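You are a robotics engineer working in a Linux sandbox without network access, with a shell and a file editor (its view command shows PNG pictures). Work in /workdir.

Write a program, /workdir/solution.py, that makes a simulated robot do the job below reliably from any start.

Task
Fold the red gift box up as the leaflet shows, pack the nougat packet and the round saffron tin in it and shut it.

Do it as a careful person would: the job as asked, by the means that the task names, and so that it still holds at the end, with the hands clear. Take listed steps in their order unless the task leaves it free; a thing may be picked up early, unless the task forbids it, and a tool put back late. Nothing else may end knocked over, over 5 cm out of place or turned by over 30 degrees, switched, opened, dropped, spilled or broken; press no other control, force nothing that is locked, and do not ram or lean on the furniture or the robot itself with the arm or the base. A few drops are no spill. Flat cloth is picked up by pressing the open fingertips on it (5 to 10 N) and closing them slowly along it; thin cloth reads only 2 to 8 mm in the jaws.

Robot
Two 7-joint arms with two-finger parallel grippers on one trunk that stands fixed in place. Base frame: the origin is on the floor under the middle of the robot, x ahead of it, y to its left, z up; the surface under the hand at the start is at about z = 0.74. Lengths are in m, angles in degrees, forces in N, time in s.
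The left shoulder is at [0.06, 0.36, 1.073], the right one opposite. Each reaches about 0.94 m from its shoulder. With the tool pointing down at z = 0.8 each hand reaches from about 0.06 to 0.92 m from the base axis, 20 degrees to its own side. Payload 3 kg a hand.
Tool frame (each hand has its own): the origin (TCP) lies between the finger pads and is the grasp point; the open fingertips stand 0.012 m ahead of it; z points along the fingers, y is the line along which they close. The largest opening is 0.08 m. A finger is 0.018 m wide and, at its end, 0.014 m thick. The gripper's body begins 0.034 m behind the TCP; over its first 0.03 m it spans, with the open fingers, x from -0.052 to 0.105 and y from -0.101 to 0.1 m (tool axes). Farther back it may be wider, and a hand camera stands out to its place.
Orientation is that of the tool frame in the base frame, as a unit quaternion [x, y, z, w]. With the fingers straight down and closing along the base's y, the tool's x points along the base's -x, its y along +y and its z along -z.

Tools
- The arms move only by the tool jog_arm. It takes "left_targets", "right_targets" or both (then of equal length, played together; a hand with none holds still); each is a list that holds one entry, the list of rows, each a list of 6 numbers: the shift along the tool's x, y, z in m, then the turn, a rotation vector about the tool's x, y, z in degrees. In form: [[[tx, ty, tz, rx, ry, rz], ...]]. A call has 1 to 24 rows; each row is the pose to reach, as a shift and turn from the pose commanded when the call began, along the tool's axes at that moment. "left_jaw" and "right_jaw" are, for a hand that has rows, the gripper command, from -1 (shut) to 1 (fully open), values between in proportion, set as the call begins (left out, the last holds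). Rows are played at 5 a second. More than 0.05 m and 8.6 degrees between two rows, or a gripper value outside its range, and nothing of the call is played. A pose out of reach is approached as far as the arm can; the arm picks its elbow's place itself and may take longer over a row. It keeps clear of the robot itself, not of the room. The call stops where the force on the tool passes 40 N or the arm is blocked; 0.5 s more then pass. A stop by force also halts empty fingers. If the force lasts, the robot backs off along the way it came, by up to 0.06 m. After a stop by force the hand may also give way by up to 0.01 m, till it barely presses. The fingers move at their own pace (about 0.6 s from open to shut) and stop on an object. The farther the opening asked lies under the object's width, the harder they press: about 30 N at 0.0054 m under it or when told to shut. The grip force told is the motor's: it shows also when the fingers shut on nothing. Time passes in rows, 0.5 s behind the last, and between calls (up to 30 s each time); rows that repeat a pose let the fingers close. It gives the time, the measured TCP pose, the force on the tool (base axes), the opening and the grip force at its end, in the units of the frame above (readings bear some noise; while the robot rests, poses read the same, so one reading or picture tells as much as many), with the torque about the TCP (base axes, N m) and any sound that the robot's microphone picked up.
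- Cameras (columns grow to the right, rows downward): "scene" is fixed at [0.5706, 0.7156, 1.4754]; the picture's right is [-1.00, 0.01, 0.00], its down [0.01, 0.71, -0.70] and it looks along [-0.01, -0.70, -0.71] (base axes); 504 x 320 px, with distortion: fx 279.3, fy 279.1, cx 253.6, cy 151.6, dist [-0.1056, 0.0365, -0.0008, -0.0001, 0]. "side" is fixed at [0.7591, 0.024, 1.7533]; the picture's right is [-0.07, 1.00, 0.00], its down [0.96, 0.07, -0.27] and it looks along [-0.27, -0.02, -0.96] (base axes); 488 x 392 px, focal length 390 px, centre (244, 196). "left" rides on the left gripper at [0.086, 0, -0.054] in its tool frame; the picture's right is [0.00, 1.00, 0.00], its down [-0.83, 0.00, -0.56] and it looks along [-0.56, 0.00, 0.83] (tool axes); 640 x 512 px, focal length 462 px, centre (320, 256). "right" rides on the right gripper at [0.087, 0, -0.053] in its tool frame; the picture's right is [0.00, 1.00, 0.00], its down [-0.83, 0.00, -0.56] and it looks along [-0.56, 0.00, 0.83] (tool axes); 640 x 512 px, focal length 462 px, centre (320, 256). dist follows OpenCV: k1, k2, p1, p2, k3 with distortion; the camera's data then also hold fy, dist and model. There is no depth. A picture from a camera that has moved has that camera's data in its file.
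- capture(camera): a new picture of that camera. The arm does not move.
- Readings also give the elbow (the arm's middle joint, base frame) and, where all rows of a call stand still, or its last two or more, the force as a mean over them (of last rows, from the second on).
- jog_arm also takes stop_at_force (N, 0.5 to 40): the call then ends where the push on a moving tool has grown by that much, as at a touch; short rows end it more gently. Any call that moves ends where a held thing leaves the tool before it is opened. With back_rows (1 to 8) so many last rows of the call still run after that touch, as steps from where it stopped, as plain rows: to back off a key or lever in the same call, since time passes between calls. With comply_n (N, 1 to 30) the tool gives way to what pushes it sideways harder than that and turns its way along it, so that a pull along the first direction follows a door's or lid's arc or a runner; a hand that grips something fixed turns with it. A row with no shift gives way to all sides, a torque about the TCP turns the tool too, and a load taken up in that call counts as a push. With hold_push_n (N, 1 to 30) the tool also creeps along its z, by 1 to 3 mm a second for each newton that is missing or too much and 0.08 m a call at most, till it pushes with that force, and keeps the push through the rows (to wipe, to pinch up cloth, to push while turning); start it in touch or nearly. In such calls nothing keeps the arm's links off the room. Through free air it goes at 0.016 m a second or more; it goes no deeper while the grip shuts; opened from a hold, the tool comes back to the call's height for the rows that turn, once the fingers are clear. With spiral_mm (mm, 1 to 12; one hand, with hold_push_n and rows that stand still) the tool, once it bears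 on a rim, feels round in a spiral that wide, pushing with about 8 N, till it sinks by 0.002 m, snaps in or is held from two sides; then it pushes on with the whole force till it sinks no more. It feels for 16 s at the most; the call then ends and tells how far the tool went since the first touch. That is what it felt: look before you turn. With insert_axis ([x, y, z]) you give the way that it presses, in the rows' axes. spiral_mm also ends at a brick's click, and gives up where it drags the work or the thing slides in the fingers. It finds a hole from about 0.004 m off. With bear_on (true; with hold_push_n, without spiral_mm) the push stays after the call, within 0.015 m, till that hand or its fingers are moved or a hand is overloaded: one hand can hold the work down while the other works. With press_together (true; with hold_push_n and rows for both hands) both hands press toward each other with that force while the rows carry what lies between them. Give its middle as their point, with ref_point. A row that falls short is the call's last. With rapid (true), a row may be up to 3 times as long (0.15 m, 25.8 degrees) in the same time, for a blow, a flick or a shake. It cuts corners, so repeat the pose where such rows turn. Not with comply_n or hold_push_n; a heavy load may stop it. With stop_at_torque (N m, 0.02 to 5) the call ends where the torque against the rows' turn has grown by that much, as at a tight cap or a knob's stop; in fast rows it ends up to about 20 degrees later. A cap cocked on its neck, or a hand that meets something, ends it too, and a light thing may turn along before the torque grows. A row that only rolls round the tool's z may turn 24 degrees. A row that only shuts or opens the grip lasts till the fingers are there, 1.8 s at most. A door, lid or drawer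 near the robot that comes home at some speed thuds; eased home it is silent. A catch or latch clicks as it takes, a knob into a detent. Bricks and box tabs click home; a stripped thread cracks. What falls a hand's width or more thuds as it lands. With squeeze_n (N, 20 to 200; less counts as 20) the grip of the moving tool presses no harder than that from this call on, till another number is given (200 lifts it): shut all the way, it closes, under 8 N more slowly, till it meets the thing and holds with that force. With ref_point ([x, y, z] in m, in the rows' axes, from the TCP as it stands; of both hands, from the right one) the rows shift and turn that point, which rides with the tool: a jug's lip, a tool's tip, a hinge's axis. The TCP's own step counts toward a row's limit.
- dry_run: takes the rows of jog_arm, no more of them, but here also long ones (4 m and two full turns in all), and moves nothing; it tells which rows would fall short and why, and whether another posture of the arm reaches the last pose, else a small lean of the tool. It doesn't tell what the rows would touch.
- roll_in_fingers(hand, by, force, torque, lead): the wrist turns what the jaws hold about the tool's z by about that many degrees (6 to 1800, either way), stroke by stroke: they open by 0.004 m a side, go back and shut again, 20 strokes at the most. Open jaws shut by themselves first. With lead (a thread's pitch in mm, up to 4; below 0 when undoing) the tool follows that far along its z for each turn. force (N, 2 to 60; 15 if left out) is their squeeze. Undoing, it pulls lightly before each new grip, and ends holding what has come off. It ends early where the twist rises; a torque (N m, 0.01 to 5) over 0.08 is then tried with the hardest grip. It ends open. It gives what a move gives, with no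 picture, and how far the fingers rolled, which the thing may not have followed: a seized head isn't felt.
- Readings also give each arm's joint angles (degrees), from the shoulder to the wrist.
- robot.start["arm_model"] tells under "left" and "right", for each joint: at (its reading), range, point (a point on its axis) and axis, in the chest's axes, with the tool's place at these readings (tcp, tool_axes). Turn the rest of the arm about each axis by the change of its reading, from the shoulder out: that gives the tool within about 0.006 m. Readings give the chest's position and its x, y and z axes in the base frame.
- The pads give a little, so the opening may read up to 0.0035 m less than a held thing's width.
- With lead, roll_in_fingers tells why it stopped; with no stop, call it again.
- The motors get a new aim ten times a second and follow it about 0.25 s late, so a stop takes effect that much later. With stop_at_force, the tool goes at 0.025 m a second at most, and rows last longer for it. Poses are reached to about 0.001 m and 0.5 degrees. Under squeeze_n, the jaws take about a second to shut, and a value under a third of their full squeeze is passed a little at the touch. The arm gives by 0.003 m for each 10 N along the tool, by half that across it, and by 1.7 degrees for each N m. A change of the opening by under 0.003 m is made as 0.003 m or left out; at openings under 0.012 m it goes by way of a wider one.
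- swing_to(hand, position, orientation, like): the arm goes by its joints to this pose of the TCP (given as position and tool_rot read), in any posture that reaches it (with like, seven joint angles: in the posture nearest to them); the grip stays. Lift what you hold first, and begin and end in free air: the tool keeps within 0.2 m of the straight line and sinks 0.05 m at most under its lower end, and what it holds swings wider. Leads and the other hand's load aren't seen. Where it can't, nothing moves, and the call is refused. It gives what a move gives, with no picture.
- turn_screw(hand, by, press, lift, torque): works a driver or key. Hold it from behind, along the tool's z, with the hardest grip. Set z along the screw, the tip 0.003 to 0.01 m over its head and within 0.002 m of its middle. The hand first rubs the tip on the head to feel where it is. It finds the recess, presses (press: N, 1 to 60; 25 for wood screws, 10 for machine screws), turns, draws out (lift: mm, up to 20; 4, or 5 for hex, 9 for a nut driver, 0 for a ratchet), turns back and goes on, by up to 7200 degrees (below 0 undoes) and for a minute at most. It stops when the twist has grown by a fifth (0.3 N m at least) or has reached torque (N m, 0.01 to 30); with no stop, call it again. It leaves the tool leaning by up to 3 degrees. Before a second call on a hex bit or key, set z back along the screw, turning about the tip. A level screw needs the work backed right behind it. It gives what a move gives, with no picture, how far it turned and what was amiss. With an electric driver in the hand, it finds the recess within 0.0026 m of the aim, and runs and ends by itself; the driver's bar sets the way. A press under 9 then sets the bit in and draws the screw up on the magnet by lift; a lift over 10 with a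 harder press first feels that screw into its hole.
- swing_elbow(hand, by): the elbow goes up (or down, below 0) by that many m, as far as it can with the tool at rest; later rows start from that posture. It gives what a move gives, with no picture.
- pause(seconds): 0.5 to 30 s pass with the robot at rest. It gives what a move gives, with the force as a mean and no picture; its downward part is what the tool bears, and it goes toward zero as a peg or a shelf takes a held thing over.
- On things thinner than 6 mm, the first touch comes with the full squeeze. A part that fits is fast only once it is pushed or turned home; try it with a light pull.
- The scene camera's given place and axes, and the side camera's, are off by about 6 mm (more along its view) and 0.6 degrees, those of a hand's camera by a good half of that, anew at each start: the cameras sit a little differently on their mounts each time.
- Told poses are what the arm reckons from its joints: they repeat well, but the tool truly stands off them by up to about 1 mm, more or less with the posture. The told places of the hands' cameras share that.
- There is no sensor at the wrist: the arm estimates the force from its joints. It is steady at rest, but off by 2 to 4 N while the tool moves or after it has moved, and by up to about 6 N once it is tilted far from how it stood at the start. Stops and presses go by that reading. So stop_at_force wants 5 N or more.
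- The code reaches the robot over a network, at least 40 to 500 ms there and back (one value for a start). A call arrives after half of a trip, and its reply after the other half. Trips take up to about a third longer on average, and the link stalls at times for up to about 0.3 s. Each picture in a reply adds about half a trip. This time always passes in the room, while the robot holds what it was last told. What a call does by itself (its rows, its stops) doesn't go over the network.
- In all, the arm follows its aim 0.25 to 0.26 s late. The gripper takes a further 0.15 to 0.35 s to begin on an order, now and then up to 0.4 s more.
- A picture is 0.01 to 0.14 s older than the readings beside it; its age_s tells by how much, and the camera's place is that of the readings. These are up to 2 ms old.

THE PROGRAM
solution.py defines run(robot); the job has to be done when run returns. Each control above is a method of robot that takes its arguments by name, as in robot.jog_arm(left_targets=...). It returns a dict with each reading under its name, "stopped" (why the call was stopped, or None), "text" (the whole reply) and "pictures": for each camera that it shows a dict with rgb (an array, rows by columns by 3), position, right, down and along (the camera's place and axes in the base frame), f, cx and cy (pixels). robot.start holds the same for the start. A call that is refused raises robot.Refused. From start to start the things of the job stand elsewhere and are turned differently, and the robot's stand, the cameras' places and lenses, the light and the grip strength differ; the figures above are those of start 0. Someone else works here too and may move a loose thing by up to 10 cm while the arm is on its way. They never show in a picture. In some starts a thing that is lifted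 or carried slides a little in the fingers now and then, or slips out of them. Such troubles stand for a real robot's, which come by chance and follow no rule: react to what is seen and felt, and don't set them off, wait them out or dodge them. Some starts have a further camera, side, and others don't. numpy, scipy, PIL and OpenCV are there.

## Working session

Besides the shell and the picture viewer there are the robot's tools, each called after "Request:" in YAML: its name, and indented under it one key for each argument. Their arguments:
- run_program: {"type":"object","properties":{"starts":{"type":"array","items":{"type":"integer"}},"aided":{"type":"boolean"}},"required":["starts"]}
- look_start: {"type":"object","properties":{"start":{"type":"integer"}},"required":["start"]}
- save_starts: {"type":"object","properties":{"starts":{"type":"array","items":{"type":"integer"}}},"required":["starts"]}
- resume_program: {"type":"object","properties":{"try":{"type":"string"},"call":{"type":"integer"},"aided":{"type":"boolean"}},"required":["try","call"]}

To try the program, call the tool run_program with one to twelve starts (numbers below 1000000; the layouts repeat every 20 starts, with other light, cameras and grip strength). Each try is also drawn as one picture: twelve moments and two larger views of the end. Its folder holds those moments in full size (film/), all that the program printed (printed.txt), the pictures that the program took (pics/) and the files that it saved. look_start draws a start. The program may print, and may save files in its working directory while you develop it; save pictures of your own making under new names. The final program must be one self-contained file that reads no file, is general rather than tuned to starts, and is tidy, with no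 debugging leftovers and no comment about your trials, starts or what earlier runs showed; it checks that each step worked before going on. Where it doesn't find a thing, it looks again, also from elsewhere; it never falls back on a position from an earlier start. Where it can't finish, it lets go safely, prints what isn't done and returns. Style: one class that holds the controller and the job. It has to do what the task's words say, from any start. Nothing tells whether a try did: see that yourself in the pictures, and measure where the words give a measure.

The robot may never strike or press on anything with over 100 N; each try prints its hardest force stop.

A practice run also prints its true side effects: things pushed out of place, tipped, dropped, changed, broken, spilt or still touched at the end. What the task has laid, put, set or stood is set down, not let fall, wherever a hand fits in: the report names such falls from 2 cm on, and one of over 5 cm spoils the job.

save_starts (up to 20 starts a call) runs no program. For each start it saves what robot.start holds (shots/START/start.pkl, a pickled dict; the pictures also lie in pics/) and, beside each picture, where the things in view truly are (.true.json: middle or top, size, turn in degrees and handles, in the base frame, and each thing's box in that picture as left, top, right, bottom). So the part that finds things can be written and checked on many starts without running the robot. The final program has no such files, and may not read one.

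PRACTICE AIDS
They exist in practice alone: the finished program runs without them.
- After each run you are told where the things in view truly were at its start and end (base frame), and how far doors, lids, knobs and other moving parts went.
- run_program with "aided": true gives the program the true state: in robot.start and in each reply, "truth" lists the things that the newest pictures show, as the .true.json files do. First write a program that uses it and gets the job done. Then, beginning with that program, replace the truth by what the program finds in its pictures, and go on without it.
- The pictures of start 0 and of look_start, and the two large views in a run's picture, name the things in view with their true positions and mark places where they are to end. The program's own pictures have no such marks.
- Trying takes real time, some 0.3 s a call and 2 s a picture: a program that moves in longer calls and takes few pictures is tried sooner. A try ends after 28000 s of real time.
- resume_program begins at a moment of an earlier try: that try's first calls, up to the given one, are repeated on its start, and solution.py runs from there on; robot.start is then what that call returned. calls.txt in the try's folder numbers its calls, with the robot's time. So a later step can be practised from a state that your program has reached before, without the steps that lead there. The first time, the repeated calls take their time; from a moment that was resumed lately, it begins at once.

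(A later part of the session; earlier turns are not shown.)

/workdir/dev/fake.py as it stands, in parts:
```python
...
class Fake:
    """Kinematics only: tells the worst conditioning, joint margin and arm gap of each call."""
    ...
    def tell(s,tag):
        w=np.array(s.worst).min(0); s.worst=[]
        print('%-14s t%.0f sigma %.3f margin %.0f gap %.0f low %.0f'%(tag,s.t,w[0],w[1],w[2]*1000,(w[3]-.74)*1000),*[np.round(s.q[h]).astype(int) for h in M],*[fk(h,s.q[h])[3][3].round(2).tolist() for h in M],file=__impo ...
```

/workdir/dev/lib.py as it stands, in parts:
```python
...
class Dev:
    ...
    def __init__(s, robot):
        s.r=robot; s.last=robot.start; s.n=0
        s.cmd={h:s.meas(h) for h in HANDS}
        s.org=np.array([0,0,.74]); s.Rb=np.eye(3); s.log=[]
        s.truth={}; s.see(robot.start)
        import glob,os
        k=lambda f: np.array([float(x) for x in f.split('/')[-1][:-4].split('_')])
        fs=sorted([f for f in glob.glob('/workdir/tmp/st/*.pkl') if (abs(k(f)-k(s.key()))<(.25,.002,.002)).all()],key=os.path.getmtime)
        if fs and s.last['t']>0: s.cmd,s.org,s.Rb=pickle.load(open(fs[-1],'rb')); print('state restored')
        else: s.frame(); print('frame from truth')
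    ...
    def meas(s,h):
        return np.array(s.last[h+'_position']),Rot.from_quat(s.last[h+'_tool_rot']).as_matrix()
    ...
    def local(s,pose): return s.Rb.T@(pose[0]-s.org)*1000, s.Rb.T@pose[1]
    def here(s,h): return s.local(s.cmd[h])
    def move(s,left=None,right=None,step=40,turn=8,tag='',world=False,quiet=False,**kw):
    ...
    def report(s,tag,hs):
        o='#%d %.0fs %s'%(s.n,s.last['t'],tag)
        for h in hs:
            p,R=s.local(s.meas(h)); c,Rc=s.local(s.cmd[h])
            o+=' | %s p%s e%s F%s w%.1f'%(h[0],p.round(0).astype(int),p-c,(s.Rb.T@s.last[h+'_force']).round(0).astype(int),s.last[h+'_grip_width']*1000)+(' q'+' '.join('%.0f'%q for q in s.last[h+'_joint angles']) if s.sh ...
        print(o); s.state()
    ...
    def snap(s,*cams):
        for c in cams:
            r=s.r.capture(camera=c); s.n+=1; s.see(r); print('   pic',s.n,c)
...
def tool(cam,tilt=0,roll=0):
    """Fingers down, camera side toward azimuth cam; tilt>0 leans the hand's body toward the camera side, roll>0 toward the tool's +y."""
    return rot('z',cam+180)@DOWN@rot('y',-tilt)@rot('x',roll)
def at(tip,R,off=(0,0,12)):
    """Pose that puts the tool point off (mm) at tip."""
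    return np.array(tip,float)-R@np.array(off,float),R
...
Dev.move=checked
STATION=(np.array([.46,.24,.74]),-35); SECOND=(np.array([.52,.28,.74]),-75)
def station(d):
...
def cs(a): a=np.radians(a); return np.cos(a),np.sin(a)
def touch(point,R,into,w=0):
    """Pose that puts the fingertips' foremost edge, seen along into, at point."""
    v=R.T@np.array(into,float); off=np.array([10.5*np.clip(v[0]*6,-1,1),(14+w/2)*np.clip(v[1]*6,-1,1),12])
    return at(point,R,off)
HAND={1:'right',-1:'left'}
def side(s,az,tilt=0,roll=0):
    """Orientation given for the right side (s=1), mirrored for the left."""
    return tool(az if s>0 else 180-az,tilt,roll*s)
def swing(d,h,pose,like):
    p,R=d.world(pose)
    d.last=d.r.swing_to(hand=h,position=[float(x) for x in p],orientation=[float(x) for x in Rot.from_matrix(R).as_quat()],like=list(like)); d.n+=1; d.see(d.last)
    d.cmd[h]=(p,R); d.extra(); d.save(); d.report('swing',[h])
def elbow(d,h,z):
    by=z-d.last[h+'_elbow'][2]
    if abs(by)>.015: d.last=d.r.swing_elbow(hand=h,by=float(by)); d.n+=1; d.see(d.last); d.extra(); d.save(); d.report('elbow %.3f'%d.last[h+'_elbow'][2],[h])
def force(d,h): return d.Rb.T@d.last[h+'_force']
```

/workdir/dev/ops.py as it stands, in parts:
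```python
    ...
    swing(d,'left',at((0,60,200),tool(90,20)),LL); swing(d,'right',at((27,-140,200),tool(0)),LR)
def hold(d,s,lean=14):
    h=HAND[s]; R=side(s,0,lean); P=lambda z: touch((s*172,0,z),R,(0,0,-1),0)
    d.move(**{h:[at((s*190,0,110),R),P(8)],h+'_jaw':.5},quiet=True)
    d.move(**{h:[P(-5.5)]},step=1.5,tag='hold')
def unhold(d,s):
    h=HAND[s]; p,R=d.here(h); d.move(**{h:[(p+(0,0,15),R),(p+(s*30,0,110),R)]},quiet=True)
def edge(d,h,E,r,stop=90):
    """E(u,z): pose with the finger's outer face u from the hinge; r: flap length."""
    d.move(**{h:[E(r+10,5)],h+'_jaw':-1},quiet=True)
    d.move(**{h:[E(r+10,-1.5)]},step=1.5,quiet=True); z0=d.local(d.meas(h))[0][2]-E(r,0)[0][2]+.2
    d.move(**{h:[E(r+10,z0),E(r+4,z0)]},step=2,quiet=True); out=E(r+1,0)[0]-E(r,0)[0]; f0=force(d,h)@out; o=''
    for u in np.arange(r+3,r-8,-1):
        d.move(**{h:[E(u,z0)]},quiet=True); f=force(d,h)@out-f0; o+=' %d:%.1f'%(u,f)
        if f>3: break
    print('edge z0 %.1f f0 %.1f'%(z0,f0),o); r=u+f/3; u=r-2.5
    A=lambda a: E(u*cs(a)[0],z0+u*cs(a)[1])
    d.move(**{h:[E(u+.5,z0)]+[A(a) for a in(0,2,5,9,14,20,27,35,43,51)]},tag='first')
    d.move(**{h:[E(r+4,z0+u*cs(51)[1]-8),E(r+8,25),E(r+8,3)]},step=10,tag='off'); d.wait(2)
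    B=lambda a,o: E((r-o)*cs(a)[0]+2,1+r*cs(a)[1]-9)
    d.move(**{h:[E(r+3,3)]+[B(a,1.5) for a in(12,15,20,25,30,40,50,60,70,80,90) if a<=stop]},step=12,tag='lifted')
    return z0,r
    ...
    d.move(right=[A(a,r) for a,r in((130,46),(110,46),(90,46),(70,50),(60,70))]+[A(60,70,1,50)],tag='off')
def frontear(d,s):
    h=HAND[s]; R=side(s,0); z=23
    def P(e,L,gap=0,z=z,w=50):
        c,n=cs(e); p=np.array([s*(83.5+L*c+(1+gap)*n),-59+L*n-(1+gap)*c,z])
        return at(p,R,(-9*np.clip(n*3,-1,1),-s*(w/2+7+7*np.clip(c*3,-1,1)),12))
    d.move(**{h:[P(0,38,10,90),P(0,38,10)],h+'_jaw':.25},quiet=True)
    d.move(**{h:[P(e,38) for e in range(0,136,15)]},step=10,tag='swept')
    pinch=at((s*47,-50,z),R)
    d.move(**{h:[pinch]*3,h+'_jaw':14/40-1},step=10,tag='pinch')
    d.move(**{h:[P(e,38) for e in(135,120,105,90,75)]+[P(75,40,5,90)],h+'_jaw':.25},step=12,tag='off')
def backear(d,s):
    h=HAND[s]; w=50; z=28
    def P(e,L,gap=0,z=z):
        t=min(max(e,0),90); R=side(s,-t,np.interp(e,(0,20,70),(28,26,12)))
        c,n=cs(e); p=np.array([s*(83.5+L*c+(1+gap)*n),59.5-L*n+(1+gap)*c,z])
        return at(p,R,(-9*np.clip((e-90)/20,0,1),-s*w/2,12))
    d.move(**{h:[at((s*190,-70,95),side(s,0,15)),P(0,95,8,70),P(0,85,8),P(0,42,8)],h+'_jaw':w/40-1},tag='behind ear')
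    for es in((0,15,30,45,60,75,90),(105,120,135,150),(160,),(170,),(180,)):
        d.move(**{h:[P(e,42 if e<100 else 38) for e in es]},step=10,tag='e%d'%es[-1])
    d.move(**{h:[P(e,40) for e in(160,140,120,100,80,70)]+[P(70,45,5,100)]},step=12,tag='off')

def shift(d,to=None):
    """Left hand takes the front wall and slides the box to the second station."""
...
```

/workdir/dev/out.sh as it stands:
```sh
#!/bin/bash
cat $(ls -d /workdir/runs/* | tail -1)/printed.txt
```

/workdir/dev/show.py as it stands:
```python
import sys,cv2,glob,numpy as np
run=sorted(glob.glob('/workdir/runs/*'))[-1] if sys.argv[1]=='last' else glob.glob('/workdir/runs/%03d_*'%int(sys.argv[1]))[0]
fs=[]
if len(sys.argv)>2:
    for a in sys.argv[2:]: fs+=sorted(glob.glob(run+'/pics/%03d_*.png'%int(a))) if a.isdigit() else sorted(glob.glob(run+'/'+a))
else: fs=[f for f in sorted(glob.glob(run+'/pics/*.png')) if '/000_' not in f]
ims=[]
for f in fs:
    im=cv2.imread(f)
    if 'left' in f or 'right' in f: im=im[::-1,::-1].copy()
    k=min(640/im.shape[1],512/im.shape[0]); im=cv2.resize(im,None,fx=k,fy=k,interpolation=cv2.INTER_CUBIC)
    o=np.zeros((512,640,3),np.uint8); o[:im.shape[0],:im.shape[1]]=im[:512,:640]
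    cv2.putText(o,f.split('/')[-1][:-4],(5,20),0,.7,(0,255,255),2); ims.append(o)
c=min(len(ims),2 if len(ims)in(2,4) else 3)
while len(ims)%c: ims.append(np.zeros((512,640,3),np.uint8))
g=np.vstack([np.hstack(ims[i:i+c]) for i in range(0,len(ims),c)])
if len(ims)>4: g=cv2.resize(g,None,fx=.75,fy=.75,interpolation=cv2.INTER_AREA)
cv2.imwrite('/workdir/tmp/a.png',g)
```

Request:
resume_program:
  try: "033_start13"
  call: 26
  aided: true

```text
start 13: the program ran to its end; ended at 85 s after 7 calls; force stops 0; side effects: gift box is still touched; picture: runs/034_start13/film.png
truly, at the start (base frame, m): red gift box middle [0.472, 0.203, 0.741], turned -7.0 degrees; nougat packet middle [0.494, -0.176, 0.759], turned 118.0 degrees; red gift box inside top [0.473, 0.207, 0.742], turned -7.0 degrees; round saffron tin middle [0.576, -0.125, 0.758], turned 130.0 degrees; gift board middle [0.532, -0.152, 0.744], turned 122.0 degrees; red gift box back wall middle [0.483, 0.29, 0.741], turned to -0.0 degrees (shut 90.0, open 0.0); red gift box lid middle [0.494, 0.375, 0.741], turned to 0.0 degrees (shut 90.0, open 0.0); red gift box right back ear middle [0.59, 0.274, 0.741], turned to 0.0 degrees (shut 90.0, open 0.0); red gift box left back ear middle [0.376, 0.302, 0.741], turned to 0.0 degrees (shut 90.0, open 0.0); red gift box right lid wing middle [0.595, 0.363, 0.741], turned to 0.0 degrees (shut 90.0, open 0.0); red gift box right outer wall middle [0.588, 0.188, 0.741], turned to -0.0 degrees (shut 90.0, open 0.0); red gift box left lid wing middle [0.395, 0.389, 0.741], turned to 0.0 degrees (shut 90.0, open 0.0); red gift box right front ear middle [0.568, 0.105, 0.741], turned to -0.0 degrees (shut 90.0, open 0.0); red gift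 box left outer wall middle [0.356, 0.218, 0.741], turned to -0.0 degrees (shut 90.0, open 0.0); red gift box right wall top middle [0.621, 0.184, 0.741], turned to 0.0 degrees (shut 90.0, open 0.0); red gift box tuck flap middle [0.505, 0.457, 0.741], turned to -0.0 degrees (shut 90.0, open 0.0)
truly, at the end (base frame, m): red gift box middle [0.462, 0.241, 0.741], turned -35.0 degrees; nougat packet middle [0.494, -0.176, 0.759], turned 118.0 degrees; red gift box inside top [0.465, 0.244, 0.742], turned -35.0 degrees; round saffron tin middle [0.576, -0.125, 0.758], turned 130.0 degrees; red gift box back wall middle [0.512, 0.312, 0.741], turned to 0.0 degrees (shut 90.0, open 0.0); red gift box front wall middle [0.429, 0.193, 0.772], turned to 85.2 degrees (shut 90.0, open 0.0); red gift box left back ear middle [0.423, 0.373, 0.741], turned to 0.0 degrees (shut 90.0, open 0.0); red gift box left outer wall middle [0.367, 0.308, 0.741], turned to 0.0 degrees (shut 90.0, open 0.0); red gift box right back ear middle [0.6, 0.248, 0.741], turned to 0.0 degrees (shut 90.0, open 0.0); red gift box right outer wall middle [0.558, 0.173, 0.741], turned to 0.0 degrees (shut 90.0, open 0.0); red gift box right front ear middle [0.516, 0.128, 0.77], turned to -6.5 degrees (shut 90.0, open 0.0); red gift box lid middle [0.562, 0.382, 0.741], turned to -0.0 degrees (shut 90.0, open 0.0); red gift box left front ear middle [0.339, 0.253, 0.77], turned to -6.5 degrees (shut 90.0, open 0.0); red gift box left wall top middle [0.339, 0.327, 0.741], turned to 0.0 degrees (shut 90.0, open 0.0); red gift box right wall top middle [0.585, 0.154, 0.741], turned to 0.0 degrees (shut 90.0, open 0.0); red gift box left lid wing middle [0.48, 0.441, 0.741], turned to 0.0 degrees (shut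 90.0, open 0.0)
truly, parts that move: red gift box back wall turns from 90 (shut) to 0 (open) degrees: -0 at the start, -0 to -0 on the way, 0 at the end; red gift box lid turns from 90 (shut) to 0 (open) degrees: 0 at the start, 0 to 0 on the way, -0 at the end; red gift box right back ear turns from 90 (shut) to 0 (open) degrees: 0 at the start, 0 to 0 on the way, 0 at the end; red gift box left back ear turns from 90 (shut) to 0 (open) degrees: 0 at the start, 0 to 0 on the way, 0 at the end; red gift box right lid wing turns from 90 (shut) to 0 (open) degrees: 0 at the start, 0 to 0 on the way, 0 at the end; red gift box right outer wall turns from 90 (shut) to 0 (open) degrees: -0 at the start, -0 to -0 on the way, 0 at the end; red gift box left lid wing turns from 90 (shut) to 0 (open) degrees: 0 at the start, 0 to 0 on the way, 0 at the end; red gift box right front ear turns from 90 (shut) to 0 (open) degrees: -0 at the start, -21.5 to -0 on the way, -6.5 at the end
state restored
   pic 1 side
      box [1. 2. 1.] yaw+0 tilt0 F=143 LFe=-9 RFe=-9 
#2 66s a149 | r p[ 27 -32  36] e[-0.  -0.9  2.4] F[ 1 -7  4] w0.0
      box [1. 2. 1.] yaw+0 tilt0 F=144 LFe=-12 RFe=-12 
#3 68s a152 | r p[ 27 -31  35] e[ 0.  -1.6  3.8] F[  1 -11   7] w0.0
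      box [1. 2. 1.] yaw+0 tilt0 F=145 LFe=-15 RFe=-15 
#4 69s a155 | r p[ 27 -31  34] e[-0.1 -2.   5.2] F[  1 -15  10] w0.0
      box [1. 2. 1.] yaw+0 tilt0 F=146 LFe=-18 RFe=-18 
#5 70s a158 | r p[ 27 -30  34] e[ 0.  -2.3  6.8] F[  1 -18  13] w0.0
      box [1. 2. 1.] yaw+0 tilt0 F=148 LFe=-22 RFe=-22 
#6 73s off | r p[  27 -103  123] e[-0.3 -0.7 -0.4] F[ 0 -1 -2] w0.0
      box [1. 2. 1.] yaw+0 tilt0 F=85 LFe=-6 RFe=-6 
#7 84s pause
```

```bash
cd /workdir; tail -3 runs/033_start13/calls.txt; python3 - <<'E'
s=open('dev/ops.py').read()
s=s.replace("    d.move(**{h:[E(r+10,5)],h+'_jaw':-1},quiet=True)","    d.move(**{h:[E(r+10,5)]},quiet=True)")
s=s.replace("d.move(**{h:[P(e,38) for e in(135,120,105,90,75)]+[P(75,40,5,90)],h+'_jaw':.25},step=12,tag='off')","d.move(**{h:[P(e,38) for e in(135,120,110,105,100,95,90,85,80,75)]+[P(75,40,5,90)],h+'_jaw':.25},step=12,tag='off')")
s=s.replace("(105,120,135,150),(160,),(170,),(180,))","(105,120,135,150),(160,))").replace("for e in(160,140,120,100,80,70)]","for e in(140,120,110,100,95,90,85,80,75,70)]")
s+='''
def upright(d,s=-1):
    h=HAND[s]; R=side(s,0); G=lambda y,z: at((s*30,y,z),R)
    d.move(**{h:[at((s*30,-70,100),R),G(-95,100),G(-95,45)],h+'_jaw':-1},quiet=True)
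    d.move(**{h:[G(-74,45),G(-71,45)]},step=7,tag='front pushed')
    d.move(**{h:[G(-74,45),G(-82,45)]},step=1.5,tag='front eased')
    d.move(**{h:[G(-90,100),G(-70,260),G(190,260),G(190,170)]},quiet=True)
    d.move(**{h:[G(100,190),G(50,195)]},step=12,tag='back pushed')
    d.move(**{h:[G(110,195)]},step=4,tag='back eased')
    d.move(**{h:[G(130,260)]},quiet=True)
def chain(phi,tau,rho):
    D=lambda a: np.array(cs(a))
    return (86,1)+61.5*D(phi)+5*D(phi+tau/2)+rho*D(phi+tau)+D(phi+tau-90)
def sidewall(d,s):
    h=HAND[s]; w=40; R=tool(-90); y=-3
    C=lambda X,z: at((s*X,y,z),R,(0,s*(14+w/2),12))
    E=lambda u,z: C(150+u,z)
    d.move(**{h:[C(220,260),C(220,60)],h+'_jaw':w/40-1},quiet=True); elbow(d,h,1.21 if s<0 else d.last['right_elbow'][2])
    edge(d,h,E,60.5,80)
    for way in(((5,78),(20,70)),((30,66),(40,62)),((50,60),(60,58)),((75,60),),((88,68),),((90,80),(90,90))):
        d.move(**{h:[C(*chain(f,t,49)) for f,t in way]},step=12,tag='curl %d %d'%way[-1])
    for z in(55,45,33,20): d.move(**{h:[C(34,z)]},step=6,tag='z%d'%z)
    d.snap('scene')
    for w in(32,24,16,12,9,6):
        d.move(**{h:[at((s*(88-w/2),y,20),R)]*3,h+'_jaw':w/40-1},tag='w%d'%w)
    d.move(**{h:[at((s*84,y,20),R)]*4,h+'_jaw':-.4},tag='open')
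    d.move(**{h:[at((s*84,y,110),R)]},tag='up')
'''
open('dev/ops.py','w').write(s)
E
cat > solution.py <<'E'
import sys; sys.path.insert(0,'/workdir')
from dev.ops import *
def run(robot):
    d=Dev(robot); d.snap('side'); b=d.truth['red gift box']; d.org[:2]=b['centre'][:2]
    elbow(d,'left',1.21); frontear(d,-1); elbow(d,'left',1.21); backear(d,-1); d.snap('scene'); elbow(d,'left',1.21); upright(d); d.snap('scene'); sidewall(d,-1); d.snap('scene','side')
E
cat > tmp/dry.py <<'E'
import sys,io,contextlib,copy; sys.path.insert(0,'.')
from dev.ops import *; from dev.fake import *
Dev.save=lambda s:None
st=(.52,.28,-75)
with contextlib.redirect_stdout(io.StringIO()):
    f=Fake(st); d=Dev(f); swing(d,'left',at((-30,-60,100),tool(180)),[95,-59,-95,149,-77,61,-15]); swing(d,'right',at((200,0,100),tool(0)),[22,53,22,94,-9,30,-62]); hold(d,1)
    for n,op in(('LFe',lambda d:frontear(d,-1)),('LBe',lambda d:backear(d,-1)),('up',upright),('Lside',lambda d:sidewall(d,-1))):
        elbow(d,'left',1.21); op(d); d.r.tell(n)
E
python3 tmp/dry.py
```

```text
59 148.6 s jog_arm
60 149.1 s capture
61 149.8 s captureLFe            t25 sigma 0.109 margin 12 gap 118 low 142 [ 80 -62 -96 153 -82  63 -25] [ 23  54  21  94  -7  30 -64] [0.09, 0.65, 1.21] [0.32, -0.21, 1.2]
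LBe            t38 sigma 0.098 margin 15 gap 59 low 131 [ 86 -74 -97 147 -96  65  50] [ 23  54  21  94  -7  30 -64] [0.12, 0.67, 1.15] [0.32, -0.21, 1.2]
up             t59 sigma 0.114 margin 19 gap 109 low 206 [109 -59 -87 112 -61  81 -36] [ 23  54  21  94  -7  30 -64] [0.23, 0.59, 1.24] [0.32, -0.21, 1.2]
Lside          t111 sigma 0.123 margin 29 gap 101 low 159 [ 90 -62 -95 143 -76  65  64] [ 23  54  21  94  -7  30 -64] [0.14, 0.64, 1.21] [0.32, -0.21, 1.2]
```

Request:
resume_program:
  try: "033_start13"
  call: 61
  aided: true

```text
start 13: the program ran to its end; ended at 155 s after 2 calls; force stops 1, the hardest at 41 N; side effects: gift box right inner is still touched; gift box left front ear is still touched; picture: runs/035_start13/film.png
truly, at the start (base frame, m): red gift box middle [0.472, 0.203, 0.741], turned -7.0 degrees; nougat packet middle [0.494, -0.176, 0.759], turned 118.0 degrees; red gift box inside top [0.473, 0.207, 0.742], turned -7.0 degrees; round saffron tin middle [0.576, -0.125, 0.758], turned 130.0 degrees; gift board middle [0.532, -0.152, 0.744], turned 122.0 degrees; red gift box back wall middle [0.483, 0.29, 0.741], turned to -0.0 degrees (shut 90.0, open 0.0); red gift box lid middle [0.494, 0.375, 0.741], turned to 0.0 degrees (shut 90.0, open 0.0); red gift box right back ear middle [0.59, 0.274, 0.741], turned to 0.0 degrees (shut 90.0, open 0.0); red gift box left back ear middle [0.376, 0.302, 0.741], turned to 0.0 degrees (shut 90.0, open 0.0); red gift box right lid wing middle [0.595, 0.363, 0.741], turned to 0.0 degrees (shut 90.0, open 0.0); red gift box right outer wall middle [0.588, 0.188, 0.741], turned to -0.0 degrees (shut 90.0, open 0.0); red gift box left lid wing middle [0.395, 0.389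, 0.741], turned to 0.0 degrees (shut 90.0, open 0.0); red gift box right front ear middle [0.568, 0.105, 0.741], turned to -0.0 degrees (shut 90.0, open 0.0); red gift box left outer wall middle [0.356, 0.218, 0.741], turned to -0.0 degrees (shut 90.0, open 0.0); red gift box right wall top middle [0.621, 0.184, 0.741], turned to 0.0 degrees (shut 90.0, open 0.0); red gift box tuck flap middle [0.505, 0.457, 0.741], turned to -0.0 degrees (shut 90.0, open 0.0)
truly, at the end (base frame, m): red gift box middle [0.526, 0.279, 0.741], turned -77.0 degrees; nougat packet middle [0.494, -0.176, 0.759], turned 118.0 degrees; red gift box inside top [0.53, 0.28, 0.742], turned -77.0 degrees; round saffron tin middle [0.576, -0.125, 0.758], turned 130.0 degrees; red gift box right wall top middle [0.56, 0.133, 0.741], turned to -0.1 degrees (shut 90.0, open 0.0); red gift box right inner wall middle [0.568, 0.101, 0.741], turned to 0.1 degrees (shut 90.0, open 0.0); red gift box right outer wall middle [0.553, 0.165, 0.741], turned to 0.0 degrees (shut 90.0, open 0.0); red gift box left front ear middle [0.441, 0.37, 0.77], turned to 2.0 degrees (shut 90.0, open 0.0); red gift box right front ear middle [0.49, 0.159, 0.77], turned to -0.4 degrees (shut 90.0, open 0.0); red gift box right back ear middle [0.616, 0.189, 0.768], turned to -1.2 degrees (shut 90.0, open 0.0); red gift box left outer wall middle [0.499, 0.393, 0.741], turned to 0.4 degrees (shut 90.0, open 0.0); red gift box left wall top middle [0.491, 0.425, 0.741], turned to 0.9 degrees (shut 90.0, open 0.0); red gift box front wall middle [0.465, 0.265, 0.771], turned to 78.0 degrees (shut 90.0, open 0.0); red gift box left inner wall middle [0.484, 0.457, 0.742], turned to 0.0 degrees (shut 90.0, open 0.0);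 red gift box right lid wing middle [0.639, 0.202, 0.853], turned to 2.3 degrees (shut 90.0, open 0.0); red gift box back wall middle [0.591, 0.295, 0.77], turned to 68.7 degrees (shut 90.0, open 0.0)
truly, parts that move: red gift box back wall turns from 90 (shut) to 0 (open) degrees: -0 at the start, -0 to 143.9 on the way, 68.7 at the end; red gift box lid turns from 90 (shut) to 0 (open) degrees: 0 at the start, 0 to 21.6 on the way, 6.2 at the end; red gift box right back ear turns from 90 (shut) to 0 (open) degrees: 0 at the start, -4.3 to 0 on the way, -1.2 at the end; red gift box left back ear turns from 90 (shut) to 0 (open) degrees: 0 at the start, -1.4 to 0 on the way, -1.4 at the end; red gift box right lid wing turns from 90 (shut) to 0 (open) degrees: 0 at the start, 0 to 2.3 on the way, 2.3 at the end; red gift box right outer wall turns from 90 (shut) to 0 (open) degrees: -0 at the start, -6.1 to 0.1 on the way, 0 at the end; red gift box left lid wing turns from 90 (shut) to 0 (open) degrees: 0 at the start, 0 to 0 on the way, 0 at the end; red gift box right front ear turns from 90 (shut) to 0 (open) degrees: -0 at the start, -6.5 to -0 on the way, -0.4 at the end
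frame from truth
   pic 1 side
#2 155s  | l p[-120 -107   38] e[1.3 1.6 2.6] F[0 0 0] w49.9
      box [-0.  6.  1.] yaw-2 tilt0 F=79 B=69 lid=6 LFe=2 LBe=-1 RBe=-1 Rw=2 
   STOP stopped in row 5 (left hand): the force on the tool passed its limit at 41 N (the readings are from after the stop); the commanded pose is now the measured one
```

```bash
cd /workdir; dev/out.sh | head -40; python3 dev/show.py last
```

```text
frame from truth
   pic 1 side
#2 155s  | l p[-120 -107   38] e[1.3 1.6 2.6] F[0 0 0] w49.9
      box [-0.  6.  1.] yaw-2 tilt0 F=79 B=69 lid=6 LFe=2 LBe=-1 RBe=-1 Rw=2 
   STOP stopped in row 5 (left hand): the force on the tool passed its limit at 41 N (the readings are from after the stop); the commanded pose is now the measured one
```

```bash
cd /workdir; sed -i 's/<(.25,.002,.002))/<(3,.002,.002))/' dev/lib.py; sed -i 's/\[P(0,38,10,90),P(0,38,10)\]/[P(0,38,40,90),P(0,38,40),P(0,38,10)]/' dev/ops.py
```

```text
(no output)
```

Request:
resume_program:
  try: "033_start13"
  call: 61
  aided: true

```text
start 13: the program ran to its end; ended at 155 s after 2 calls; force stops 0; side effects: gift box right inner is still touched; picture: runs/036_start13/film.png
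truly, at the start (base frame, m): red gift box middle [0.472, 0.203, 0.741], turned -7.0 degrees; nougat packet middle [0.494, -0.176, 0.759], turned 118.0 degrees; red gift box inside top [0.473, 0.207, 0.742], turned -7.0 degrees; round saffron tin middle [0.576, -0.125, 0.758], turned 130.0 degrees; gift board middle [0.532, -0.152, 0.744], turned 122.0 degrees; red gift box back wall middle [0.483, 0.29, 0.741], turned to -0.0 degrees (shut 90.0, open 0.0); red gift box lid middle [0.494, 0.375, 0.741], turned to 0.0 degrees (shut 90.0, open 0.0); red gift box right back ear middle [0.59, 0.274, 0.741], turned to 0.0 degrees (shut 90.0, open 0.0); red gift box left back ear middle [0.376, 0.302, 0.741], turned to 0.0 degrees (shut 90.0, open 0.0); red gift box right lid wing middle [0.595, 0.363, 0.741], turned to 0.0 degrees (shut 90.0, open 0.0); red gift box right outer wall middle [0.588, 0.188, 0.741], turned to -0.0 degrees (shut 90.0, open 0.0); red gift box left lid wing middle [0.395, 0.389, 0.741], turned to 0.0 degrees (shut 90.0, open 0.0); red gift box right front ear middle [0.568, 0.105, 0.741], turned to -0.0 degrees (shut 90.0, open 0.0); red gift box left outer wall middle [0.356, 0.218, 0.741], turned to -0.0 degrees (shut 90.0, open 0.0); red gift box right wall top middle [0.621, 0.184, 0.741], turned to 0.0 degrees (shut 90.0, open 0.0); red gift box tuck flap middle [0.505, 0.457, 0.741], turned to -0.0 degrees (shut 90.0, open 0.0)
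truly, at the end (base frame, m): red gift box middle [0.52, 0.278, 0.741], turned -75.0 degrees; nougat packet middle [0.494, -0.176, 0.759], turned 118.0 degrees; red gift box inside top [0.524, 0.279, 0.742], turned -75.0 degrees; round saffron tin middle [0.576, -0.125, 0.758], turned 130.0 degrees; red gift box right wall top middle [0.559, 0.133, 0.741], turned to -0.1 degrees (shut 90.0, open 0.0); red gift box right inner wall middle [0.568, 0.101, 0.741], turned to 0.3 degrees (shut 90.0, open 0.0); red gift box right outer wall middle [0.55, 0.165, 0.741], turned to -0.2 degrees (shut 90.0, open 0.0); red gift box left front ear middle [0.429, 0.365, 0.769], turned to -0.4 degrees (shut 90.0, open 0.0); red gift box right back ear middle [0.613, 0.191, 0.769], turned to -1.2 degrees (shut 90.0, open 0.0); red gift box right front ear middle [0.485, 0.156, 0.769], turned to -0.4 degrees (shut 90.0, open 0.0); red gift box right lid wing middle [0.634, 0.204, 0.854], turned to 2.3 degrees (shut 90.0, open 0.0); red gift box front wall middle [0.457, 0.26, 0.77], turned to 72.4 degrees (shut 90.0, open 0.0); red gift box left outer wall middle [0.489, 0.39, 0.741], turned to 0.1 degrees (shut 90.0, open 0.0); red gift box left wall top middle [0.48, 0.423, 0.741], turned to 0.1 degrees (shut 90.0, open 0.0); red gift box left inner wall middle [0.472, 0.454, 0.741], turned to 0.0 degrees (shut 90.0, open 0.0); red gift box back wall middle [0.584, 0.295, 0.77], turned to 69.6 degrees (shut 90.0, open 0.0)
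truly, parts that move: red gift box back wall turns from 90 (shut) to 0 (open) degrees: -0 at the start, -0 to 69.6 on the way, 69.6 at the end; red gift box lid turns from 90 (shut) to 0 (open) degrees: 0 at the start, 0 to 6.2 on the way, 6.2 at the end; red gift box right back ear turns from 90 (shut) to 0 (open) degrees: 0 at the start, -1.2 to 0 on the way, -1.2 at the end; red gift box left back ear turns from 90 (shut) to 0 (open) degrees: 0 at the start, 0 to 0 on the way, 0 at the end; red gift box right lid wing turns from 90 (shut) to 0 (open) degrees: 0 at the start, 0 to 2.3 on the way, 2.3 at the end; red gift box right outer wall turns from 90 (shut) to 0 (open) degrees: -0 at the start, -0.3 to -0 on the way, -0.2 at the end; red gift box left lid wing turns from 90 (shut) to 0 (open) degrees: 0 at the start, 0 to 0 on the way, 0 at the end; red gift box right front ear turns from 90 (shut) to 0 (open) degrees: -0 at the start, -0.4 to -0 on the way, -0.4 at the end
state restored
   pic 1 side
   >> left hand out of reach, approached as far as the arm can: row 5 (row 5: joint 4 at its end (1 is at the shoulder); short by 0.033 m and 0.0 degrees)
#2 155s  | l p[-122 -139   68] e[ -0.3 -30.2  33.1] F[0 0 0] w49.9
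      box [-1.  0.  1.] yaw+0 tilt0 F=72 B=70 RBe=-1 Rw=2 
    left [102.3, -2.5, -108.2, 173.1, -19.2, 6.7, -61.8]
    right [27.7, 51.5, 16.1, 94.3, 1.1, 29.8, -68.7]
```

```bash
cd /workdir; dev/out.sh | head -40; python3 dev/show.py last
```

```text
state restored
   pic 1 side
   >> left hand out of reach, approached as far as the arm can: row 5 (row 5: joint 4 at its end (1 is at the shoulder); short by 0.033 m and 0.0 degrees)
#2 155s  | l p[-122 -139   68] e[ -0.3 -30.2  33.1] F[0 0 0] w49.9
      box [-1.  0.  1.] yaw+0 tilt0 F=72 B=70 RBe=-1 Rw=2 
    left [102.3, -2.5, -108.2, 173.1, -19.2, 6.7, -61.8]
    right [27.7, 51.5, 16.1, 94.3, 1.1, 29.8, -68.7]
```

```bash
cd /workdir; sed -i 's/SECOND=(np.array(\[.52,.28,.74\]),-75)/SECOND=(np.array([.54,.275,.74]),-75)/' dev/lib.py; python3 - <<'E'
s=open('dev/ops.py').read()
a=s.index('def frontear'); b=s.index('def backear')
s=s[:a]+'''def frontear(d,s):
    h=HAND[s]; R=tool(-90)
    def P(e,gap=0,z=22,L=32):
        c,n=cs(e); o=1+gap+14*abs(n)+10.5*abs(c)
        return at((s*(83.5+L*c+o*n),-62+L*n-o*c,z),R)
    d.move(**{h:[P(0,32,100),P(0,32)],h+'_jaw':-1},quiet=True)
    d.move(**{h:[P(0,10)]+[P(e) for e in range(15,166,15)]},step=10,tag='swept')
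    d.move(**{h:[P(e) for e in(150,135,120,110,100,95,90,85,80,75,70)]+[P(70,5,100)]},step=15,tag='off')
'''+s[b:]
s=s.replace("[at((s*190,-70,95),side(s,0,15)),","[at((s*150,-60,100),tool(-90)),at((s*190,-50,95),side(s,0,15)),")
s=s.replace("    d.move(**{h:[at((s*190,0,110),R),P(8)]","    d.move(**{h:[at((s*190,-10,110),R),P(8)]")
open('dev/ops.py','w').write(s)
E
cat > solution.py <<'E'
import sys; sys.path.insert(0,'/workdir')
from dev.ops import *
def run(robot):
    d=Dev(robot); shift(d); d.snap('side'); b=d.truth['red gift box']; d.org[:2]=b['centre'][:2]
    elbow(d,'left',1.21); frontear(d,-1); elbow(d,'left',1.21); backear(d,-1); unhold(d,1); elbow(d,'left',1.21); hold(d,-1); frontear(d,1); backear(d,1); d.snap('scene'); 
    unhold(d,-1); hold(d,1); elbow(d,'left',1.21); upright(d); d.snap('scene','side')
E
cat > tmp/dry.py <<'E'
import sys,io,contextlib,copy; sys.path.insert(0,'.')
from dev.ops import *; from dev.fake import *
Dev.save=lambda s:None
st=(.54,.275,-75)
with contextlib.redirect_stdout(io.StringIO()):
    f=Fake(st); d=Dev(f); swing(d,'left',at((-30,-60,100),tool(180)),[95,-59,-95,149,-77,61,-15]); swing(d,'right',at((200,0,100),tool(0)),[22,53,22,94,-9,30,-62]); hold(d,1)
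    for n,op in(('LFe',lambda d:frontear(d,-1)),('LBe',lambda d:backear(d,-1)),('swap',lambda d:(unhold(d,1),hold(d,-1))),('RFe',lambda d:frontear(d,1)),('RBe',lambda d:backear(d,1)),('swap',lambda d:(unhold(d,-1),hold(d,1))),('up',upright),('Lside',lambda d:sidewall(d,-1))):
        if n[0]!='R': elbow(d,'left',1.21)
        op(d); d.r.tell(n)
E
python3 tmp/dry.py
```

```text
LFe            t26 sigma 0.106 margin 15 gap 90 low 143 [ 86 -55 -97 147 -74  57  62] [ 22  55  21  90  -7  32 -65] [0.12, 0.63, 1.25] [0.33, -0.22, 1.19]
LBe            t43 sigma 0.107 margin 10 gap 59 low 131 [ 89 -81 -96 143 -99  71  49] [ 22  55  21  90  -7  32 -65] [0.13, 0.68, 1.12] [0.33, -0.22, 1.19]
swap           t53 sigma 0.106 margin 22 gap 130 low 135 [  83  -77 -114  137  -89   53  -41] [ 17  41  24  98  -4  39 -67] [0.1, 0.68, 1.11] [0.3, -0.25, 1.26]
RFe            t65 sigma 0.087 margin 43 gap 90 low 183 [  83  -77 -114  137  -89   53  -41] [48 41 -1 91  1 48 32] [0.1, 0.68, 1.11] [0.24, -0.16, 1.26]
RBe            t80 sigma 0.057 margin 29 gap 59 low 145 [  83  -77 -114  137  -89   53  -41] [ 58  47 -12  85   9  37   9] [0.1, 0.68, 1.11] [0.23, -0.13, 1.23]
swap           t89 sigma 0.091 margin 30 gap 131 low 145 [  76  -50 -102  144  -57   43  -56] [ 30  53  12  90   6  32 -73] [0.08, 0.63, 1.26] [0.31, -0.19, 1.2]
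up             t109 sigma 0.104 margin 22 gap 90 low 206 [113 -50 -95 108 -53  75 -40] [ 30  53  12  90   6  32 -73] [0.23, 0.55, 1.27] [0.31, -0.19, 1.2]
Lside          t163 sigma 0.122 margin 32 gap 101 low 159 [ 94 -60 -97 140 -75  63  63] [ 30  53  12  90   6  32 -73] [0.16, 0.63, 1.22] [0.31, -0.19, 1.2]
```

Request:
resume_program:
  try: "033_start13"
  call: 51
  aided: true

```text
start 13: the program ran to its end; ended at 252 s after 45 calls; force stops 0; side effects: gift box right inner is still touched; picture: runs/037_start13/film.png
truly, at the start (base frame, m): red gift box middle [0.472, 0.203, 0.741], turned -7.0 degrees; nougat packet middle [0.494, -0.176, 0.759], turned 118.0 degrees; red gift box inside top [0.473, 0.207, 0.742], turned -7.0 degrees; round saffron tin middle [0.576, -0.125, 0.758], turned 130.0 degrees; gift board middle [0.532, -0.152, 0.744], turned 122.0 degrees; red gift box back wall middle [0.483, 0.29, 0.741], turned to -0.0 degrees (shut 90.0, open 0.0); red gift box lid middle [0.494, 0.375, 0.741], turned to 0.0 degrees (shut 90.0, open 0.0); red gift box right back ear middle [0.59, 0.274, 0.741], turned to 0.0 degrees (shut 90.0, open 0.0); red gift box left back ear middle [0.376, 0.302, 0.741], turned to 0.0 degrees (shut 90.0, open 0.0); red gift box right lid wing middle [0.595, 0.363, 0.741], turned to 0.0 degrees (shut 90.0, open 0.0); red gift box right outer wall middle [0.588, 0.188, 0.741], turned to -0.0 degrees (shut 90.0, open 0.0); red gift box left lid wing middle [0.395, 0.389, 0.741], turned to 0.0 degrees (shut 90.0, open 0.0); red gift box right front ear middle [0.568, 0.105, 0.741], turned to -0.0 degrees (shut 90.0, open 0.0); red gift box left outer wall middle [0.356, 0.218, 0.741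], turned to -0.0 degrees (shut 90.0, open 0.0); red gift box right wall top middle [0.621, 0.184, 0.741], turned to 0.0 degrees (shut 90.0, open 0.0); red gift box tuck flap middle [0.505, 0.457, 0.741], turned to -0.0 degrees (shut 90.0, open 0.0)
truly, at the end (base frame, m): red gift box middle [0.585, 0.278, 0.741], turned -78.0 degrees; nougat packet middle [0.494, -0.176, 0.759], turned 118.0 degrees; red gift box inside top [0.589, 0.278, 0.742], turned -78.0 degrees; round saffron tin middle [0.576, -0.125, 0.758], turned 130.0 degrees; red gift box right wall top middle [0.616, 0.131, 0.741], turned to -0.2 degrees (shut 90.0, open 0.0); red gift box right inner wall middle [0.623, 0.098, 0.741], turned to 0.3 degrees (shut 90.0, open 0.0); red gift box right outer wall middle [0.609, 0.163, 0.741], turned to 0.0 degrees (shut 90.0, open 0.0); red gift box right front ear middle [0.542, 0.158, 0.769], turned to 3.0 degrees (shut 90.0, open 0.0); red gift box tuck flap middle [0.68, 0.298, 0.936], turned to 5.3 degrees (shut 90.0, open 0.0); red gift box right back ear middle [0.672, 0.186, 0.769], turned to -1.2 degrees (shut 90.0, open 0.0); red gift box lid middle [0.668, 0.295, 0.854], turned to 8.2 degrees (shut 90.0, open 0.0); red gift box front wall middle [0.518, 0.263, 0.769], turned to 66.7 degrees (shut 90.0, open 0.0); red gift box right lid wing middle [0.688, 0.197, 0.855], turned to 3.4 degrees (shut 90.0, open 0.0); red gift box left lid wing middle [0.647, 0.394, 0.855], turned to 0.0 degrees (shut 90.0, open 0.0); red gift box back wall middle [0.649, 0.291, 0.771], turned to 71.6 degrees (shut 90.0, open 0.0); gift box leaflet middle [0.831, 0.163, 0.873], turned -77.0 degrees
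truly, parts that move: red gift box back wall turns from 90 (shut) to 0 (open) degrees: -0 at the start, -0 to 143.9 on the way, 71.6 at the end; red gift box lid turns from 90 (shut) to 0 (open) degrees: 0 at the start, 0 to 21.6 on the way, 8.2 at the end; red gift box right back ear turns from 90 (shut) to 0 (open) degrees: 0 at the start, -4.3 to 0 on the way, -1.2 at the end; red gift box left back ear turns from 90 (shut) to 0 (open) degrees: 0 at the start, -1.4 to 0 on the way, -1.3 at the end; red gift box right lid wing turns from 90 (shut) to 0 (open) degrees: 0 at the start, 0 to 3.4 on the way, 3.4 at the end; red gift box right outer wall turns from 90 (shut) to 0 (open) degrees: -0 at the start, -6.1 to 0.1 on the way, 0 at the end; red gift box left lid wing turns from 90 (shut) to 0 (open) degrees: 0 at the start, 0 to 0 on the way, 0 at the end; red gift box right front ear turns from 90 (shut) to 0 (open) degrees: -0 at the start, -6.5 to 5 on the way, 3 at the end
0  112] e[-0.1  0.1  0.2] F[ 1  2 -2] w0.0
#15 170s behind ear | l p[-131   43   38] e[ 0.5 -0.6 -0.1] F[ 0  2 -1] w49.6
#16 174s e90 | l p[-60  15  40] e[-0.2 -0.2  0.6] F[1 3 0] w49.6
      box [ 7. 27.  1.] yaw-8 tilt0 F=65 B=68 LFe=4 LBe=-1 RBe=-1 Rw=2 
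#17 176s e150 | l p[-25  27  38] e[ 0.6 -1.   0.4] F[0 1 0] w49.6
      box [ 7. 27.  1.] yaw-8 tilt0 F=65 B=68 lid=6 LFe=4 LBe=-1 RBe=-1 
#18 177s e160 | l p[-24  34  38] e[-0.4  0.1  0.3] F[1 0 0] w49.6
#19 182s off | l p[-82   8 111] e[-0.  -0.7 -0.3] F[0 2 0] w49.6
      box [ 7. 27.  1.] yaw-8 tilt0 F=65 lid=6 LFe=4 LBe=-1 RBe=-1 Rw=2 
#21 184s elbow 1.197 | l p[-82   8 112] e[-0.1 -0.1 -0.1] F[0 2 0] w49.6
      box [ 7. 26.  1.] yaw-8 tilt0 F=65 lid=6 LFe=4 LBe=-1 RBe=-1 Rw=2 
#23 191s hold | l p[-165    0   15] e[-0.3 -0.3  6.6] F[ 0 -2 15] w59.2
      box [ 7. 26.  1.] yaw-8 tilt0 F=65 B=68 LFe=4 LBe=-1 RBe=-1 Rw=2 
#25 199s swept | r p[ 56 -40  34] e[ 0.  -0.3 -0.1] F[ 0 -1  0] w0.0
      box [ 6. 43.  1.] yaw-4 tilt0 F=80 B=67 LFe=4 RFe=5 LBe=-1 RBe=-1 Rw=2 
#26 204s off | r p[116 -40 112] e[ 0.7  0.  -0.2] F[ 2  0 -1] w0.0
      box [ 7. 45.  1.] yaw-3 tilt0 F=72 B=67 LFe=4 RFe=5 LBe=-1 RBe=-1 Rw=2 
#27 209s behind ear | r p[132  43  38] e[ 0.6 -0.4 -0.3] F[ 2  1 -1] w50.5
      box [ 7. 45.  1.] yaw-3 tilt0 F=72 B=67 lid=6 LFe=4 RFe=5 LBe=-1 RBe=-1 Rw=2 
#28 212s e90 | r p[59 15 40] e[-0.5 -0.2  0.6] F[ 1  1 -1] w50.5
      box [ 7. 45.  1.] yaw-3 tilt0 F=67 B=67 lid=6 LFe=4 RFe=3 LBe=-1 RBe=-1 Rw=3 
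#29 214s e150 | r p[26 28 38] e[ 0.2 -0.2  0.2] F[ 0  0 -1] w50.5
#30 215s e160 | r p[23 34 38] e[-0.3 -0.6 -0.1] F[ 0  0 -1] w50.5
#31 220s off | r p[ 82   8 112] e[-0.1 -0.4  0.2] F[ 2  0 -2] w50.5
   pic 32 scene
#35 229s hold | r p[164   1  15] e[-0.5  0.6  6.1] F[ 2 -4 10] w60.0
      box [ 7. 44.  1.] yaw-3 tilt0 F=67 LFe=4 RFe=3 LBe=-1 RBe=-1 Rw=3 
#36 230s elbow 1.205 | l p[-195    0  119] e[-0.1 -0.5  0.2] F[2 1 0] w59.7
#38 235s front pushed | l p[-30 -72  57] e[ 0.1 -0.8  0.5] F[ 0  0 -1] w0.0
      box [ 6. 45.  1.] yaw-3 tilt0 F=67 B=67 LFe=4 RFe=3 RBe=-1 Rw=3 
#39 237s front eased | l p[-30 -82  57] e[-0.1  0.1  0.5] F[ 1  1 -1] w0.0
#41 246s back pushed | l p[-31  50 207] e[-0.6 -0.1  0.1] F[ 1  1 -3] w0.0
      box [ 6. 45.  1.] yaw-3 tilt0 F=67 B=101 lid=11 tuck=7 RFe=3 LBe=-1 RBe=-1 Rw=3 
#42 250s back eased | l p[-30 110 208] e[-0.4 -0.4  0.5] F[ 1  1 -1] w0.0
      box [ 6. 45.  1.] yaw-3 tilt0 F=67 B=86 lid=10 tuck=6 RFe=3 LBe=-1 RBe=-1 Rw=3 
   pic 44 scene
   pic 45 side
```

```bash
cd /workdir; dev/out.sh | head -24; python3 dev/show.py last
```

```text
state restored
#3 136s grip | l p[-30 -57  52] e[-0.4  0.5  0.3] F[2 0 0] w1.7
      box [2. 0. 1.] yaw+1 tilt0 F=89 B=71 LBe=-1 RBe=-1 Rw=2 
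#5 142s shifted | l p[-30 -57  52] e[0.2 0.5 0. ] F[ 3  1 -2] w1.7 | r p[195  -1 118] e[ 0.1 -0.5 -0.3] F[ 1  1 -2] w59.4
      box [ 3. -1.  1.] yaw+0 tilt0 F=89 B=70 LBe=-1 RBe=-1 Rw=2 
#7 146s hold | r p[165   1  16] e[-0.   0.6  6.9] F[ 2 -3 11] w59.4
      box [ 3. -1.  1.] yaw+0 tilt0 F=90 B=70 LBe=-1 RBe=-1 Rw=2 
#8 149s let go | l p[-31 -60 113] e[-0.9 -0.4  0.7] F[-2  1  0] w39.7
      box [ 3. -1.  1.] yaw+0 tilt0 F=72 B=70 lid=6 RBe=-1 Rw=2 
   pic 9 side
#10 151s elbow 1.207 | l p[-33 -59 112] e[-0.1  0.1  0.1] F[-2  1  0] w39.7
      box [0. 0. 1.] yaw+0 tilt0 F=72 B=70 lid=6 RBe=-1 Rw=2 
#12 159s swept | l p[-56 -39  35] e[ 0.2 -0.   0.7] F[ 1  1 -2] w0.0
      box [ 7. 25.  1.] yaw-8 tilt0 F=88 B=68 LFe=7 LBe=-1 RBe=-1 Rw=2 
#13 164s off | l p[-116  -40  112] e[-0.4 -0.1 -0.1] F[ 1  1 -1] w0.0
      box [ 7. 27.  1.] yaw-8 tilt0 F=72 B=68 LFe=7 LBe=-1 RBe=-1 Rw=2 
#14 165s elbow 1.210 | l p[-116  -40  112] e[-0.1  0.1  0.2] F[ 1  2 -2] w0.0
#15 170s behind ear | l p[-131   43   38] e[ 0.5 -0.6 -0.1] F[ 0  2 -1] w49.6
#16 174s e90 | l p[-60  15  40] e[-0.2 -0.2  0.6] F[1 3 0] w49.6
      box [ 7. 27.  1.] yaw-8 tilt0 F=65 B=68 LFe=4 LBe=-1 RBe=-1 Rw=2 
#17 176s e150 | l p[-25  27  38] e[ 0.6 -1.   0.4] F[0 1 0] w49.6
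      box [ 7. 27.  1.] yaw-8 tilt0 F=65 B=68 lid=6 LFe=4 LBe=-1 RBe=-1 
#18 177s e160 | l p[-24  34  38] e[-0.4  0.1  0.3] F[1 0 0] w49.6
#19 182s off | l p[-82   8 111] e[-0.  -0.7 -0.3] F[0 2 0] w49.6
```

```bash
cd /workdir; python3 - <<'E'
s=open('dev/ops.py').read()
a=s.index('def hold(d'); b=s.index('def unhold')
s=s[:a]+'''def press(d,h,P,want):
    f0=force(d,h)[2]; z=-4
    d.move(**{h:[P(z)]},step=1.5,quiet=True)
    for _ in range(3):
        f=force(d,h)[2]-f0; sunk=d.local(d.meas(h))[0][2]-d.here(h)[0][2]
        if f>want-2: break
        z-=min(8,(want-f)*max(sunk,1)/max(f,2)); d.move(**{h:[P(z)]},step=1.5,quiet=True)
    d.report('hold M%s'%(d.Rb.T@d.last[h+'_moment']*1000).round(-1),[h])
def hold(d,s,lean=14):
    h=HAND[s]; R=side(s,0,lean); P=lambda z: touch((s*172,0,z),R,(0,0,-1),0)
    d.move(**{h:[at((s*190,-10,110),R),P(8)],h+'_jaw':.9},quiet=True)
    press(d,h,P,22)
'''+s[b:]
s=s.replace("(p+(0,0,15),R),(p+(s*30,0,110),R)","(p+(0,0,20),R),(p+(s*30,0,115),R)")
s=s.replace("def P(e,gap=0,z=22,L=32):\n        c,n=cs(e);","def P(e,gap=0,z=22):\n        L=np.interp(e,(0,30,60,75,90,105,135,165),(54,47,39,35,41,47,39,31)); c,n=cs(e);")
open('dev/ops.py','w').write(s)
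E
```

```text
(no output)
```

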